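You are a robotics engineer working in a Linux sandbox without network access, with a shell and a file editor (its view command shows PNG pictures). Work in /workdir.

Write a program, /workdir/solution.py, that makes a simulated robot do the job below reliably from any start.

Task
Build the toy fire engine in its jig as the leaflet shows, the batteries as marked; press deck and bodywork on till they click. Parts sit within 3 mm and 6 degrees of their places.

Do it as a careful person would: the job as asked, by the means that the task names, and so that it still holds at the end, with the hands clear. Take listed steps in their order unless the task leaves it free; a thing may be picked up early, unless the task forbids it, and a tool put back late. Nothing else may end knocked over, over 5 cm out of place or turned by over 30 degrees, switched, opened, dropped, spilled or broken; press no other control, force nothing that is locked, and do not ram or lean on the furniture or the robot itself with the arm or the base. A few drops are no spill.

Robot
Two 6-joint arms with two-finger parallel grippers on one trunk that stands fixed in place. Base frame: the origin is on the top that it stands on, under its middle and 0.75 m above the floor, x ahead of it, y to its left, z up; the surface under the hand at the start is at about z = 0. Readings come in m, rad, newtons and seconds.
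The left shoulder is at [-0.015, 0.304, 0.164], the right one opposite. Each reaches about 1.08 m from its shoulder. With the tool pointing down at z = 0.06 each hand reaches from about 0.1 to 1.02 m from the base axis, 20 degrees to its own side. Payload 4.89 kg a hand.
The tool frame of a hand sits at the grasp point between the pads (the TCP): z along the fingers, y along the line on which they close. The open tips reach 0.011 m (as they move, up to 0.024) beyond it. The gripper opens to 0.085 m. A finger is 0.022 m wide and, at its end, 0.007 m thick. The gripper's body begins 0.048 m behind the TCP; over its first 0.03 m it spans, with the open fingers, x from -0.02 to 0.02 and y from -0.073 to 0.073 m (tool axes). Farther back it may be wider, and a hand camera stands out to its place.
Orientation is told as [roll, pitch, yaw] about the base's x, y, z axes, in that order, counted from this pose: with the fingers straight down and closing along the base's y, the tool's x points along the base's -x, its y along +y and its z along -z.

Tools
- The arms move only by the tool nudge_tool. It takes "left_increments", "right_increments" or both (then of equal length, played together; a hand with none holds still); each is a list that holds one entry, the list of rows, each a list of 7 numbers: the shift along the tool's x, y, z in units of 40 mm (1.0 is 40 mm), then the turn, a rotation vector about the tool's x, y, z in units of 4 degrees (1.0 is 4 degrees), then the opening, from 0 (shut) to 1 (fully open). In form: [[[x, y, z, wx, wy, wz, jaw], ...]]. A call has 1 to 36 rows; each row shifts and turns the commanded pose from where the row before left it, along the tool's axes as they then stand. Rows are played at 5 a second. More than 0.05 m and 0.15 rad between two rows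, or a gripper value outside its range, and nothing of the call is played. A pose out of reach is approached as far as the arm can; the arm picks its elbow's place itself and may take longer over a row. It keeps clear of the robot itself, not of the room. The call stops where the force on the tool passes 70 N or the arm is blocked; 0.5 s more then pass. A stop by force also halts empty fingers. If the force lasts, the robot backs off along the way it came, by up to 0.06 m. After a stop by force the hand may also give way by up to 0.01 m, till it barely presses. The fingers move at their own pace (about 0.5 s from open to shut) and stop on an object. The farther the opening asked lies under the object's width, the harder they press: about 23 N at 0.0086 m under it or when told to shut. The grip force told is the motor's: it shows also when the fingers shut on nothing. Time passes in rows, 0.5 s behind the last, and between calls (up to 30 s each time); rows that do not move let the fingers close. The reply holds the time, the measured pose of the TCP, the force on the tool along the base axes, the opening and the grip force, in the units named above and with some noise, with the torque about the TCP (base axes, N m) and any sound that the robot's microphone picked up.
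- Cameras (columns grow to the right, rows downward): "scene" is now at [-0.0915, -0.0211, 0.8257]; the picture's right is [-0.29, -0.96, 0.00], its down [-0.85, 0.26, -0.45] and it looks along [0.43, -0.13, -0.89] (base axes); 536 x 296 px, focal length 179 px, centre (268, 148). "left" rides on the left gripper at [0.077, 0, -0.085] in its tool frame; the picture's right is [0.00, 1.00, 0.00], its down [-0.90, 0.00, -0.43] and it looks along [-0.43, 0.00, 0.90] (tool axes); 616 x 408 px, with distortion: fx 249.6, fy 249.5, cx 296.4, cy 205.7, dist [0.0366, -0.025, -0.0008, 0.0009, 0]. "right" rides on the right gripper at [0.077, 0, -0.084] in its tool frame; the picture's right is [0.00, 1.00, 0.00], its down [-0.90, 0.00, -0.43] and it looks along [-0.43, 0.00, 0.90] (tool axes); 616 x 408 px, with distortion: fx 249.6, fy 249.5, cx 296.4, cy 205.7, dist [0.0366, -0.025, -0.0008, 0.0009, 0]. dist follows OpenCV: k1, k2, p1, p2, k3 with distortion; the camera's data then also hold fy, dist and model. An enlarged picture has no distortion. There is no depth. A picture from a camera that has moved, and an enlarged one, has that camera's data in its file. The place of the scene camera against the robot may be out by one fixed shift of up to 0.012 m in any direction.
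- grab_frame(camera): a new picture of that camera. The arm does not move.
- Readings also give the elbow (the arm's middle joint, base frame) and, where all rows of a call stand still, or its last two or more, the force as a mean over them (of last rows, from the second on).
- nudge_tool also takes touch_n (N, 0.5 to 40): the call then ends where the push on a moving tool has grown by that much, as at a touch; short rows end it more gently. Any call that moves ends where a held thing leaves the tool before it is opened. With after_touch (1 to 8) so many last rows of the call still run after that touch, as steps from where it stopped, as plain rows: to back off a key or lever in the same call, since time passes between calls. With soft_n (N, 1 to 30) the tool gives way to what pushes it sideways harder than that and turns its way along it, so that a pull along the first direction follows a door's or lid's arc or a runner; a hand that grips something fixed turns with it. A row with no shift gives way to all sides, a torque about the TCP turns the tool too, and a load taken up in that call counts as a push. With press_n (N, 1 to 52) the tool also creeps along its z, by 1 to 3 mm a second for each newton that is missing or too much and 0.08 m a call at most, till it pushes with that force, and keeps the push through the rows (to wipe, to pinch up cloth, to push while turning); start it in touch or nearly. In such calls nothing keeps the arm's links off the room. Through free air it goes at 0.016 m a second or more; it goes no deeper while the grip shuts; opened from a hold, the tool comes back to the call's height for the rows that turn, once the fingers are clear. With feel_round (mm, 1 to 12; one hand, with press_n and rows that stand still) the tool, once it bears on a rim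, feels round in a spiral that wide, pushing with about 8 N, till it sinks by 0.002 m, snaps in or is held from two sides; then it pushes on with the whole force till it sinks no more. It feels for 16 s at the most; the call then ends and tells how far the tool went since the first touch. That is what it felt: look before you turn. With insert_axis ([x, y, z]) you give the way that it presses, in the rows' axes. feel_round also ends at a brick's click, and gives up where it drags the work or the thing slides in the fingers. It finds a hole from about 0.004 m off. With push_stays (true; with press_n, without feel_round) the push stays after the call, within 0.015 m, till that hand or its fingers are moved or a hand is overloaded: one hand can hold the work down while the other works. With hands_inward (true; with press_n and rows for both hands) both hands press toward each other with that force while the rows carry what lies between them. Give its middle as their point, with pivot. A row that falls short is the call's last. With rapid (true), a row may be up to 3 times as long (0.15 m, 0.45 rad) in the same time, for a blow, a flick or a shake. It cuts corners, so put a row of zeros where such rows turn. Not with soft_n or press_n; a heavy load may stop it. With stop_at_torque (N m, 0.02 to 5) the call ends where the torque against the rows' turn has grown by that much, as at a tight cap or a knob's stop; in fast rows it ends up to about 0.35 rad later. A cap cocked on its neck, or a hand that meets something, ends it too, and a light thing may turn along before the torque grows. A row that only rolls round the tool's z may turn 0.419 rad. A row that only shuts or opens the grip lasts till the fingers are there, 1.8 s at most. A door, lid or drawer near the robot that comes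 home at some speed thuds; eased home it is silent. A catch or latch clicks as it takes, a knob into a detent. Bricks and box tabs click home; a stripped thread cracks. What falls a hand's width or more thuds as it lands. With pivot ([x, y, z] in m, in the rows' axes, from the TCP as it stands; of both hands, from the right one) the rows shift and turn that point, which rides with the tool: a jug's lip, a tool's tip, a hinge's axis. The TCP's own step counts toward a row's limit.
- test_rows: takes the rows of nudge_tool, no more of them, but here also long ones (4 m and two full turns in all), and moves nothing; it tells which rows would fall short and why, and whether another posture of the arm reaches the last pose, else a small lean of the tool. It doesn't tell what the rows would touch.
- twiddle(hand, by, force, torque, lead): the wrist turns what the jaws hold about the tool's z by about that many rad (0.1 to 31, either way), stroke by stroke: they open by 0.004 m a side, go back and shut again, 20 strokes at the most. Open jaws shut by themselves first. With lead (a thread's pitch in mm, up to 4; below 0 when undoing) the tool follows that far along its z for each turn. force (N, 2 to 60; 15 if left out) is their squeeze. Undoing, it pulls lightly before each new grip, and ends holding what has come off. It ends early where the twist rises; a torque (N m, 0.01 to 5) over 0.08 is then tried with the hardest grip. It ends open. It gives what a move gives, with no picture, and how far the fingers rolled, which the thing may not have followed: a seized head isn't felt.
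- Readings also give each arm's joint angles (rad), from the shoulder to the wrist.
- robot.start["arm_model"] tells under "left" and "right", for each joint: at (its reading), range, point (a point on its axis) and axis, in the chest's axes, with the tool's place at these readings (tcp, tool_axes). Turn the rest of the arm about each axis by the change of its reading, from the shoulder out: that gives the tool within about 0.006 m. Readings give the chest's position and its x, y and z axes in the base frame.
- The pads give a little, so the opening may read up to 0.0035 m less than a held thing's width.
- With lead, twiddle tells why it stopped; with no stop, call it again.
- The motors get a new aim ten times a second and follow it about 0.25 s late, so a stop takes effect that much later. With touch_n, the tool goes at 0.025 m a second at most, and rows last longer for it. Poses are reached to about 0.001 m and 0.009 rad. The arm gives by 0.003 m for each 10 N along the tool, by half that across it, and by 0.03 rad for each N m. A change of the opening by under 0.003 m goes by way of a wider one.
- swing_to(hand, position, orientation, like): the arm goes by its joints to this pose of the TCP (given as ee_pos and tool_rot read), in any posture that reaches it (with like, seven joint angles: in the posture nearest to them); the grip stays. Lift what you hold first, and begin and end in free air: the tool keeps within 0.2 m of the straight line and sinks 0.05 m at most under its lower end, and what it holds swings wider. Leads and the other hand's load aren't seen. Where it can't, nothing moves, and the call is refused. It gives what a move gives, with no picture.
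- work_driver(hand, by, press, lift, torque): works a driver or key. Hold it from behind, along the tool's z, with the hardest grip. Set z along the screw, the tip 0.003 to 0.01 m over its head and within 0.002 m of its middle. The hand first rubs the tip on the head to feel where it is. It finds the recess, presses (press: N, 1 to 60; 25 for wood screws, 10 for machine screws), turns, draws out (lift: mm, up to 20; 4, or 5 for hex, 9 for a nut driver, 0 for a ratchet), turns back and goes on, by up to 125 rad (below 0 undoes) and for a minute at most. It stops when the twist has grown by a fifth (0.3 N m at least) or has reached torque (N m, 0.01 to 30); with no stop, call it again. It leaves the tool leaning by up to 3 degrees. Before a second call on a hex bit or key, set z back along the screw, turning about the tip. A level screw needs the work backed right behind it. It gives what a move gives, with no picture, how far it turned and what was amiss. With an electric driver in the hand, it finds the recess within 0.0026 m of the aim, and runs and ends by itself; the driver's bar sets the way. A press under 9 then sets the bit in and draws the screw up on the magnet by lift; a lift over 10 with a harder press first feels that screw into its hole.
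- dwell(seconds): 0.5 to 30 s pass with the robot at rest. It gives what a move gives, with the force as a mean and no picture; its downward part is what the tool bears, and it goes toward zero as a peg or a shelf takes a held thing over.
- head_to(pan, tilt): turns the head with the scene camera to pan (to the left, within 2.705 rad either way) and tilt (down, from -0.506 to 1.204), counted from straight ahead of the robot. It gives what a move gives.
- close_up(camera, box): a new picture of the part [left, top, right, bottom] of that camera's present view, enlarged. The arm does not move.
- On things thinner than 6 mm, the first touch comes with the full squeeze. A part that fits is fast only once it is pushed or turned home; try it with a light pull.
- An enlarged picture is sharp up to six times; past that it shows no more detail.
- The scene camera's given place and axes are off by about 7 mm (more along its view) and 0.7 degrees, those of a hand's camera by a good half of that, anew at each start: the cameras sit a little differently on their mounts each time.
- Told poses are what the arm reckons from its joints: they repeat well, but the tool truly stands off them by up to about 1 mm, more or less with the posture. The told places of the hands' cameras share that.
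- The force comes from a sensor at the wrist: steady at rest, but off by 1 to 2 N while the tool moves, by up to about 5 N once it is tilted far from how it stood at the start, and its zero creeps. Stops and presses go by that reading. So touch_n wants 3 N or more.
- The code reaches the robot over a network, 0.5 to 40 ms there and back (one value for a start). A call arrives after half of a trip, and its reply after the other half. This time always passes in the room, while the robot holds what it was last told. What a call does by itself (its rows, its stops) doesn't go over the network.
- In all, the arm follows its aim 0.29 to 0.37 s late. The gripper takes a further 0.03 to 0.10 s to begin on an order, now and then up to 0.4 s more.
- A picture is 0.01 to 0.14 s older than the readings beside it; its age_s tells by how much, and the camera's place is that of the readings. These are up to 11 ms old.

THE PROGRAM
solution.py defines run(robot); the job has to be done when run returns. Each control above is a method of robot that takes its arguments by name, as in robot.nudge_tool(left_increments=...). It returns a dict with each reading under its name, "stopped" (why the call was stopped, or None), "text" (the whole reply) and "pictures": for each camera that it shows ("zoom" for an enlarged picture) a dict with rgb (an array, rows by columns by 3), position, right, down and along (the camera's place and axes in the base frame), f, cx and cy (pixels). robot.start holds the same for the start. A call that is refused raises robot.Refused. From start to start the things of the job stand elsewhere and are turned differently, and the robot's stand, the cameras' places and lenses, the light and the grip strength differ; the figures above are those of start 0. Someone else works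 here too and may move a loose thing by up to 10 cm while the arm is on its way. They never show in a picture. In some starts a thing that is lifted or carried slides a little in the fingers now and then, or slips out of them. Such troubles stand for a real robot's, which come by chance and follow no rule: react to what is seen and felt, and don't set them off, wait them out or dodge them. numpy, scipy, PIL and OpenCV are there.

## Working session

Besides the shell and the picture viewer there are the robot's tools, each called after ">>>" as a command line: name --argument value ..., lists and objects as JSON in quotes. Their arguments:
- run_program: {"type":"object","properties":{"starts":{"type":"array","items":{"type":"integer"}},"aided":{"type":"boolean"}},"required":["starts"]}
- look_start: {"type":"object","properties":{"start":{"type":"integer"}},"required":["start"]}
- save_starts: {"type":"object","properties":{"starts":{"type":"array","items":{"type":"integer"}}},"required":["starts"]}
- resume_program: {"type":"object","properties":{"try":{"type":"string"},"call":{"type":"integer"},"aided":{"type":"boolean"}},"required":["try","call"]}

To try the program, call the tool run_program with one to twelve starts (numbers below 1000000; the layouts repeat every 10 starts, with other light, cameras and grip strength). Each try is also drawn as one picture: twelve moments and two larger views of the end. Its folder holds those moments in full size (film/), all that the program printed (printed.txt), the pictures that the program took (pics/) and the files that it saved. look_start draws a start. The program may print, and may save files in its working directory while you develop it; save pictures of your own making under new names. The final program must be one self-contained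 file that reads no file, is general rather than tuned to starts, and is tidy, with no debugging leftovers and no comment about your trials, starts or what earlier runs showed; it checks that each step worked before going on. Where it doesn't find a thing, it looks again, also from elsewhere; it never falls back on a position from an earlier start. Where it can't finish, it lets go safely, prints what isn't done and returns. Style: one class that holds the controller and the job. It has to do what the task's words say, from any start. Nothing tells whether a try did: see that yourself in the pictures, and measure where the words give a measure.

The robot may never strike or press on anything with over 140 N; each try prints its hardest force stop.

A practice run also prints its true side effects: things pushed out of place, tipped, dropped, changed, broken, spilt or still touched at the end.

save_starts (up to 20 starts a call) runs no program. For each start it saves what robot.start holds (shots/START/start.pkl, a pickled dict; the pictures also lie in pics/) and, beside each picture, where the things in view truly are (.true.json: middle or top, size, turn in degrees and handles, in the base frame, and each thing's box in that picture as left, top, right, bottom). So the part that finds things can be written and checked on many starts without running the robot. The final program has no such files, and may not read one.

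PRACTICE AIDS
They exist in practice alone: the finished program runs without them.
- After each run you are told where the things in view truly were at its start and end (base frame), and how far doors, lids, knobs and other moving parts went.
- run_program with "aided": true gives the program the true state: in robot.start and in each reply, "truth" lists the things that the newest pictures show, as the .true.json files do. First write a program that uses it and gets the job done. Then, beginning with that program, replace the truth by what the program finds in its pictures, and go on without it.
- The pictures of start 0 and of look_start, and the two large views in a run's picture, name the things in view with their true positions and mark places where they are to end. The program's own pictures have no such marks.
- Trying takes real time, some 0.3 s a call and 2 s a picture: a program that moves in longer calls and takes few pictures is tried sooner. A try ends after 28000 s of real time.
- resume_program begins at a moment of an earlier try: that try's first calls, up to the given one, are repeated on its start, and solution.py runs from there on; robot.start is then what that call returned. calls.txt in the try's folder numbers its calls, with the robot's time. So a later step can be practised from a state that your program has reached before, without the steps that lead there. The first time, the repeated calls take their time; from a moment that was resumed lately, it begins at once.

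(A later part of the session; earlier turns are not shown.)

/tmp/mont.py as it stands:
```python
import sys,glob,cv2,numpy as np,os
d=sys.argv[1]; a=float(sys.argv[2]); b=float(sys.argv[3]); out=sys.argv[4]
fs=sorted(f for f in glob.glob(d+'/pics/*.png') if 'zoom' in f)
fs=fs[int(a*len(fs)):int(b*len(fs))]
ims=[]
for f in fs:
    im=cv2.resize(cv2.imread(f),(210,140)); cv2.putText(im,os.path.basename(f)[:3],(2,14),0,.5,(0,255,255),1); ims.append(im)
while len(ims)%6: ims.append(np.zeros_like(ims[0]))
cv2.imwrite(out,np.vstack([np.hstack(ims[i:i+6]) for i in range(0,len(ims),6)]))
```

View /tmp/m1.png

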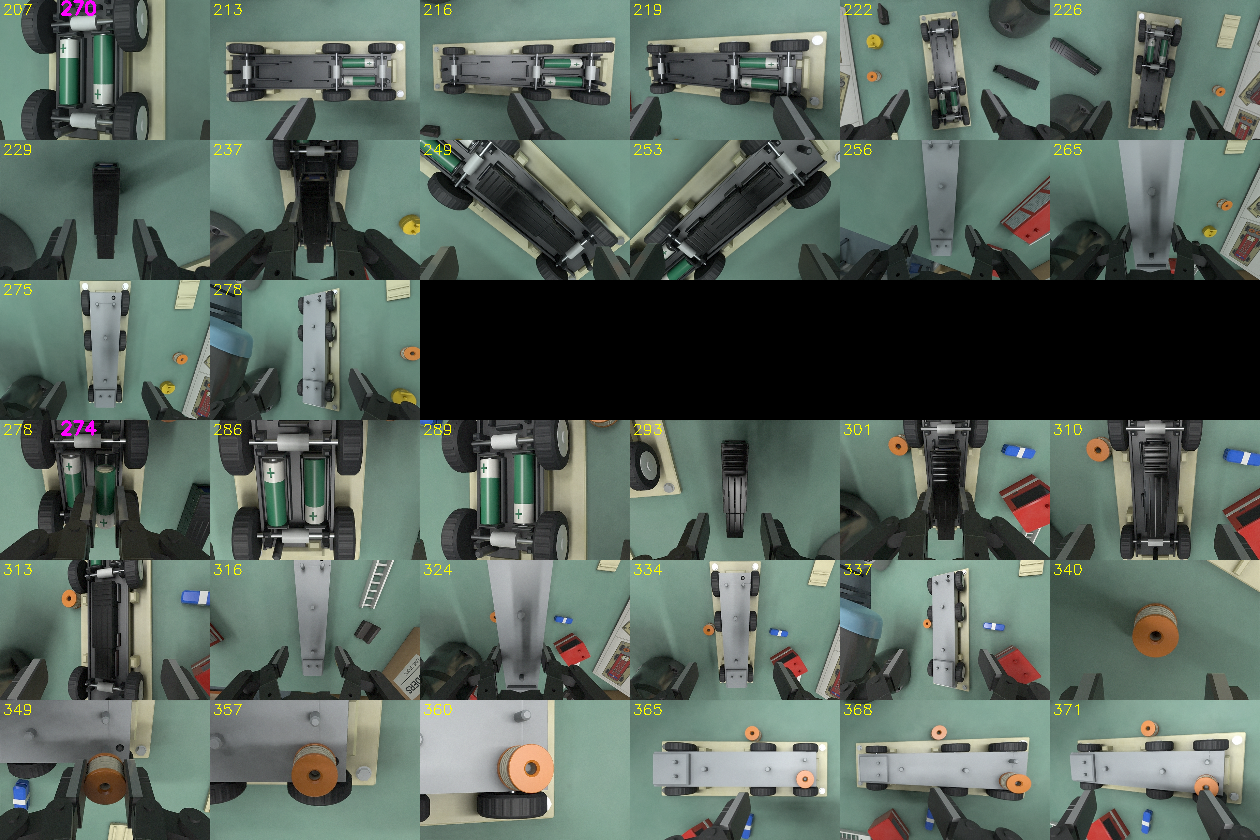

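View /tmp/m2.png

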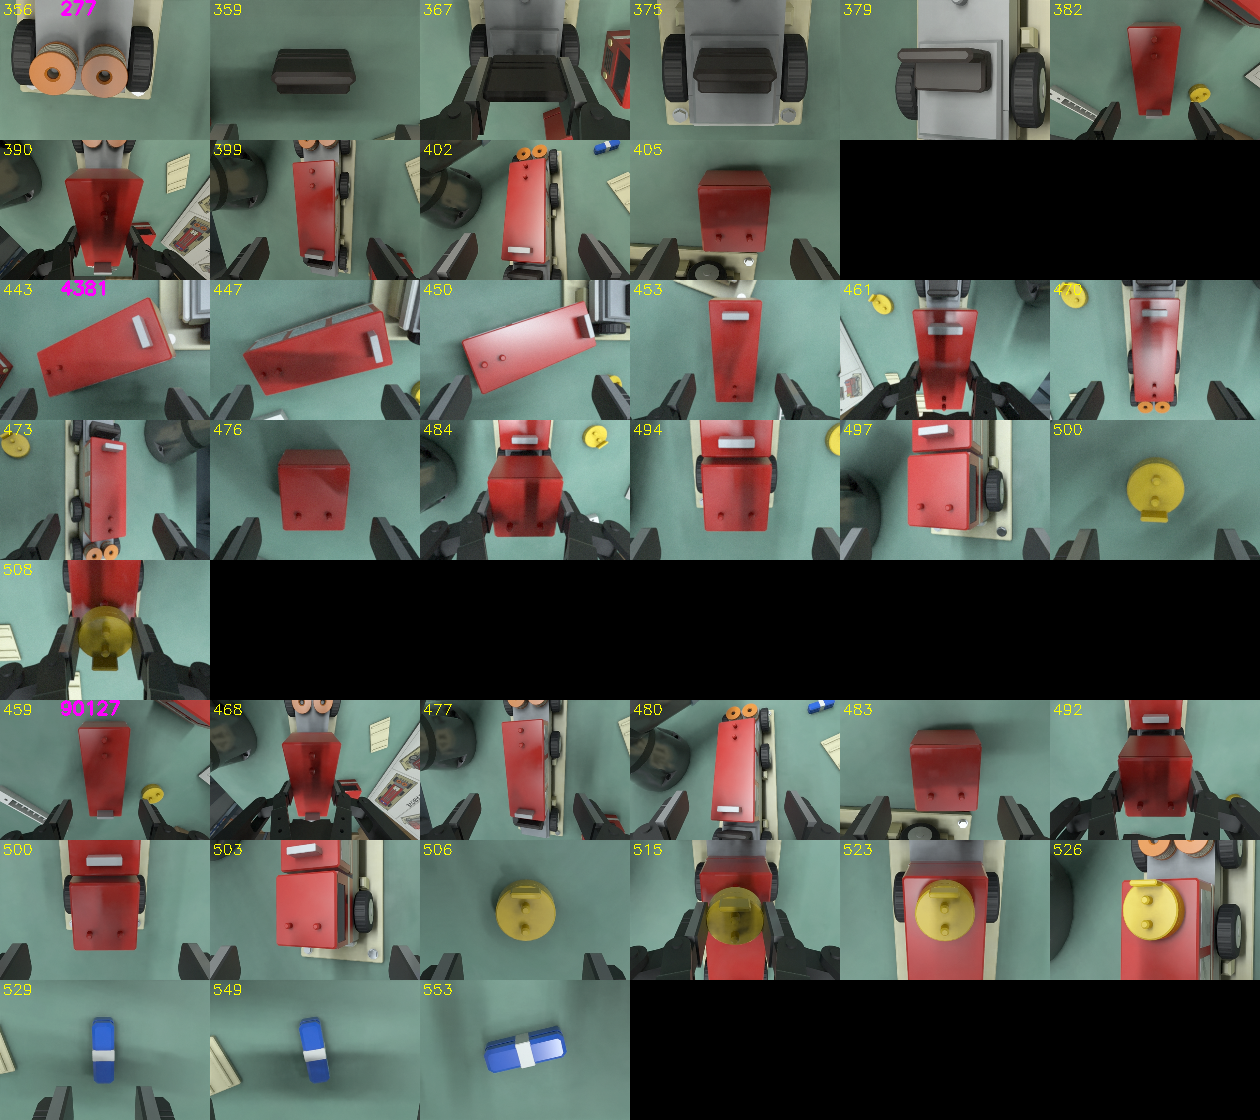

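```bash
cd /workdir && python /tmp/mont.py runs/054_start4381 .62 .71 /tmp/a4.png;  python /tmp/mont.py runs/054_start90127 .63 .71 /tmp/a5.png; python - <<'E'
import cv2,numpy as np
out=[]
for k,s in ((4,4381),(5,90127)):
    i=cv2.imread(f'/tmp/a{k}.png'); i=(255*(i/255.)**.75).astype(np.uint8); cv2.putText(i,str(s),(60,14),0,.6,(255,0,255),2); out.append(i)
cv2.imwrite('/tmp/m1.png',np.vstack(out))
E
cat > /tmp/refind3.py <<'E'
import glob,os,cv2,numpy as np,sys
rows=[]
for s,k in [(271,155),(274,54),(274,83),(274,176),(278,366),(279,204),(279,369),(4381,123),(4381,221),(4381,395),(4381,527),(90127,217),(90127,273),(90127,496),(90127,549)]:
    L=[l.split() for l in open(f'runs/054_start{s}/calls.txt')]
    pics=[f for f in sorted(glob.glob(f'runs/054_start{s}/pics/*.png')) if not os.path.basename(f).startswith('000')]
    pc=[i+1 for i,l in enumerate(L) if l[-1] in('grab_frame','close_up')]
    j=pc.index(k); e=j
    while 'zoom' not in pics[e]: e+=1
    sel=[j-3,j-2,j-1,j,e,e+1]
    ims=[]
    for i in sel:
        im=cv2.resize(cv2.imread(pics[min(i,len(pics)-1)]),(225,150),interpolation=cv2.INTER_AREA); im=(255*(im/255.)**.75).astype(np.uint8)
        cv2.putText(im,f'{s} c{pc[min(i,len(pc)-1)]}',(2,14),0,.5,(0,255,255),1); ims.append(im)
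    rows.append(np.hstack(ims))
cv2.imwrite('/tmp/m2.png',np.vstack(rows[:7])); cv2.imwrite('/tmp/m3.png',np.vstack(rows[7:]))
E
python /tmp/refind3.py
```

```text
(no output)
```

View /tmp/m1.png

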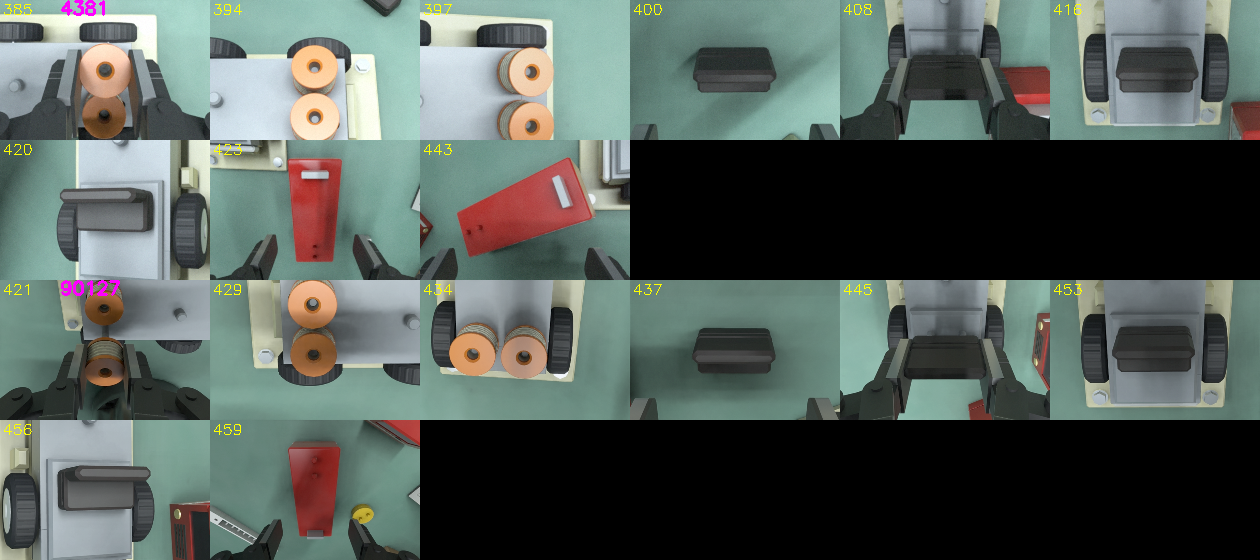

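View /tmp/m2.png

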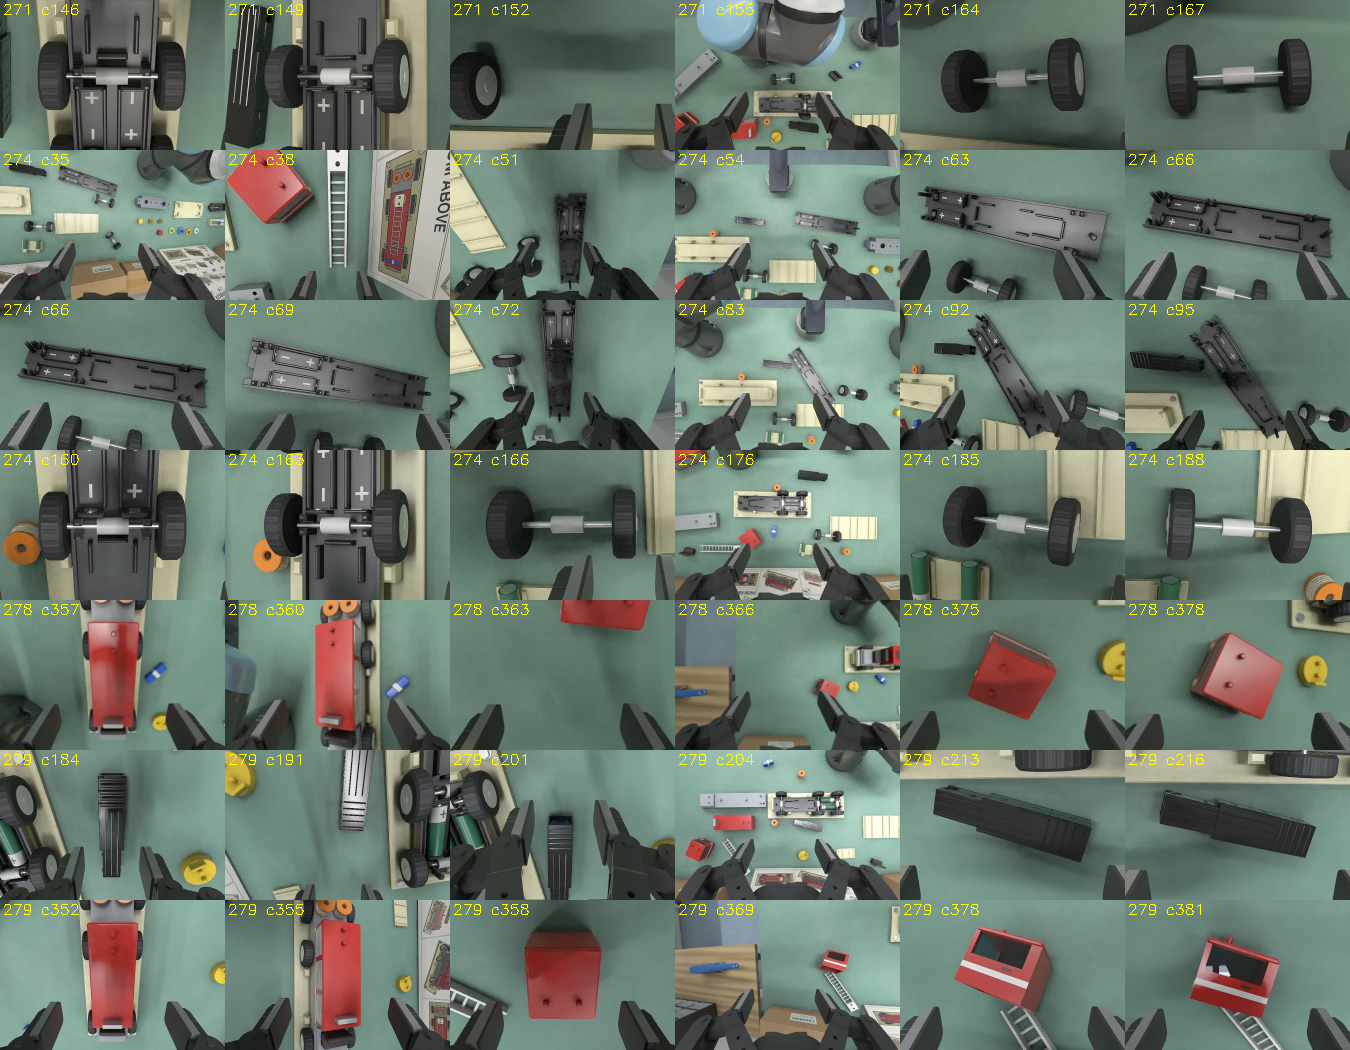

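View /tmp/m3.png

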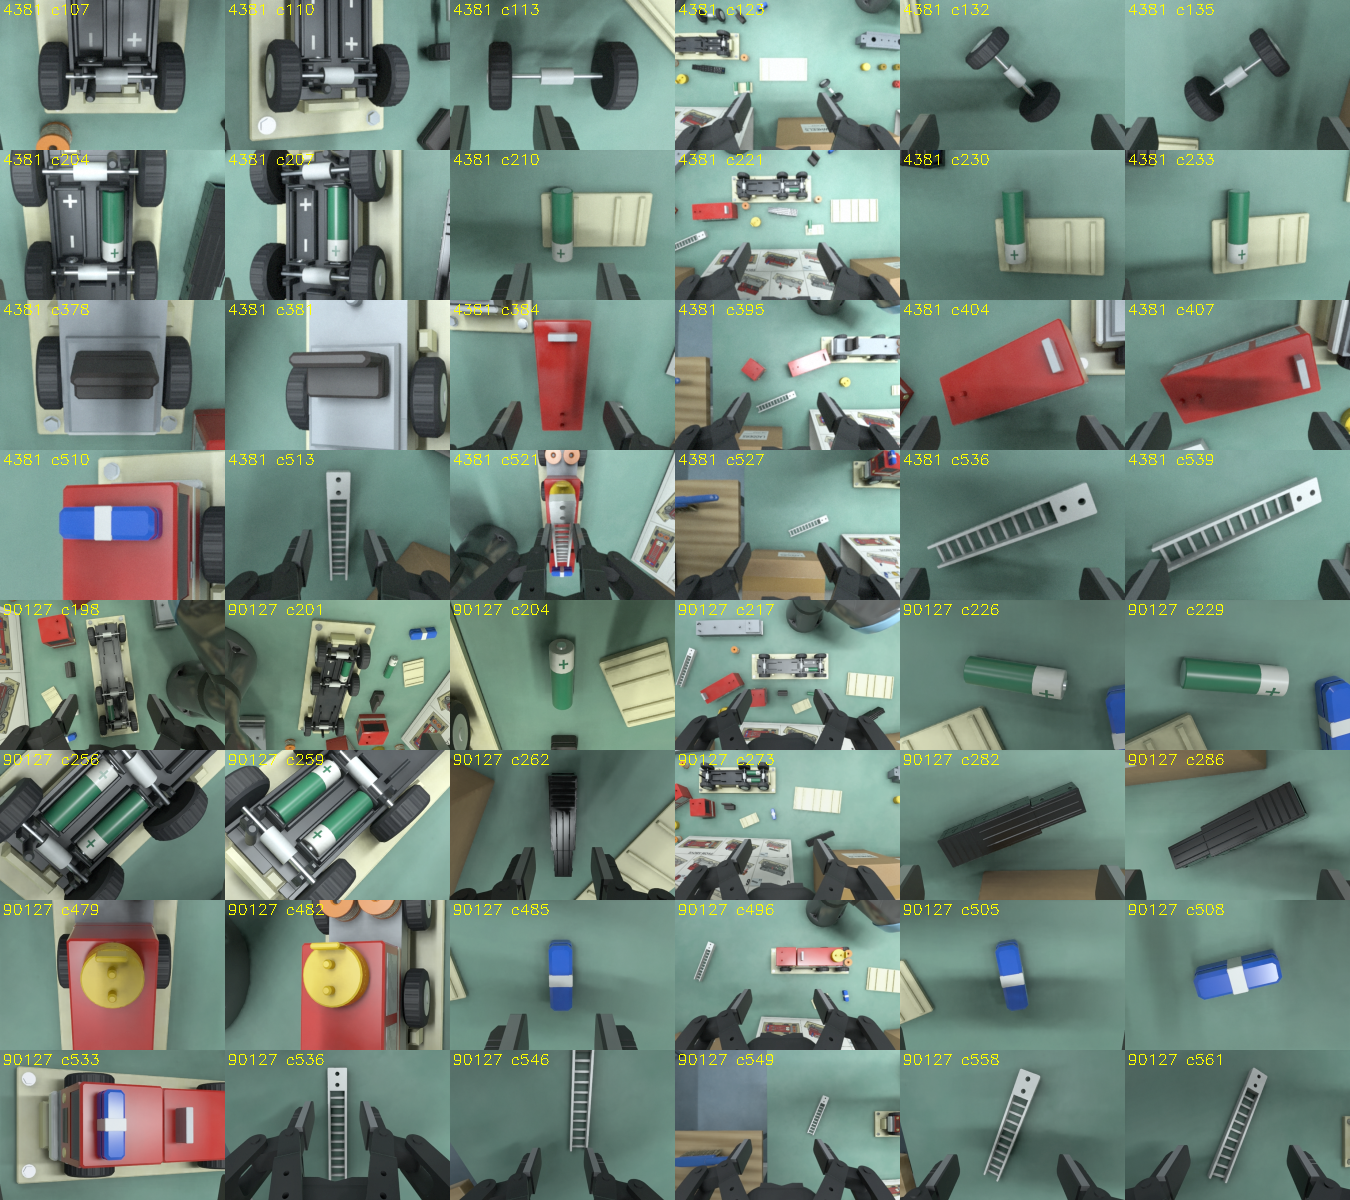

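```bash
cd /workdir && cmp solution.py final_v6.py && cmp solution.py runs/054_start279/solution.py && echo "delivered file == tested file"; grep -nE "open\(|pickle|truth|imwrite|imread|np\.(load|save)|debug|TODO|start [0-9]" solution.py; grep -nE "^(class|import|from) " solution.py; grep -n "print(" solution.py; tail -22 solution.py
```

```text
delivered file == tested file
6:import itertools
7:from copy import copy
8:from functools import lru_cache
9:from types import SimpleNamespace as Record
11:import cv2
12:import numpy as np
13:from numpy.linalg import inv, norm
14:from scipy.optimize import least_squares
15:from scipy.spatial import ConvexHull
16:from scipy.spatial.transform import Rotation
1200:class FireEngineBuilder:
589:def footprint(scene):
1426:        zone = self.zone() & (mat_in(views) | footprint(known)) & ~footprint(tall)
1597:        free = self.vacant & self.zone() & (np.abs(BENCH[..., 0] - .28) < .22) & ~footprint(self.bench(part))
1892:        taken = footprint([(SHAPES[part.kind], part.pose)])
1977:            print('The robot refused:', refusal)
1981:            print('Not put on:', ', '.join(left))
1983:            print('Not all parts have clicked home.' if self.not_fast() > 0 else 'The fire engine is built.')
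            self.move(hand, backed(self.aim[hand], .08))
        if hand and not self.travel(hand, aside(hand, .35)):
            self.move(hand, raised(self.aim[hand], .1), touch_n=10)

    def build(self):
        try:
            if self.find_jig():
                self.survey()
                self.prepare()
                all(map(self.put_on, STEPS))
        except self.robot.Refused as refusal:
            print('The robot refused:', refusal)
        self.withdraw()
        left = [step.name for step in STEPS if step.name not in self.built]
        if left:
            print('Not put on:', ', '.join(left))
        else:
            print('Not all parts have clicked home.' if self.not_fast() > 0 else 'The fire engine is built.')


def run(robot):
    FireEngineBuilder(robot).build()
```

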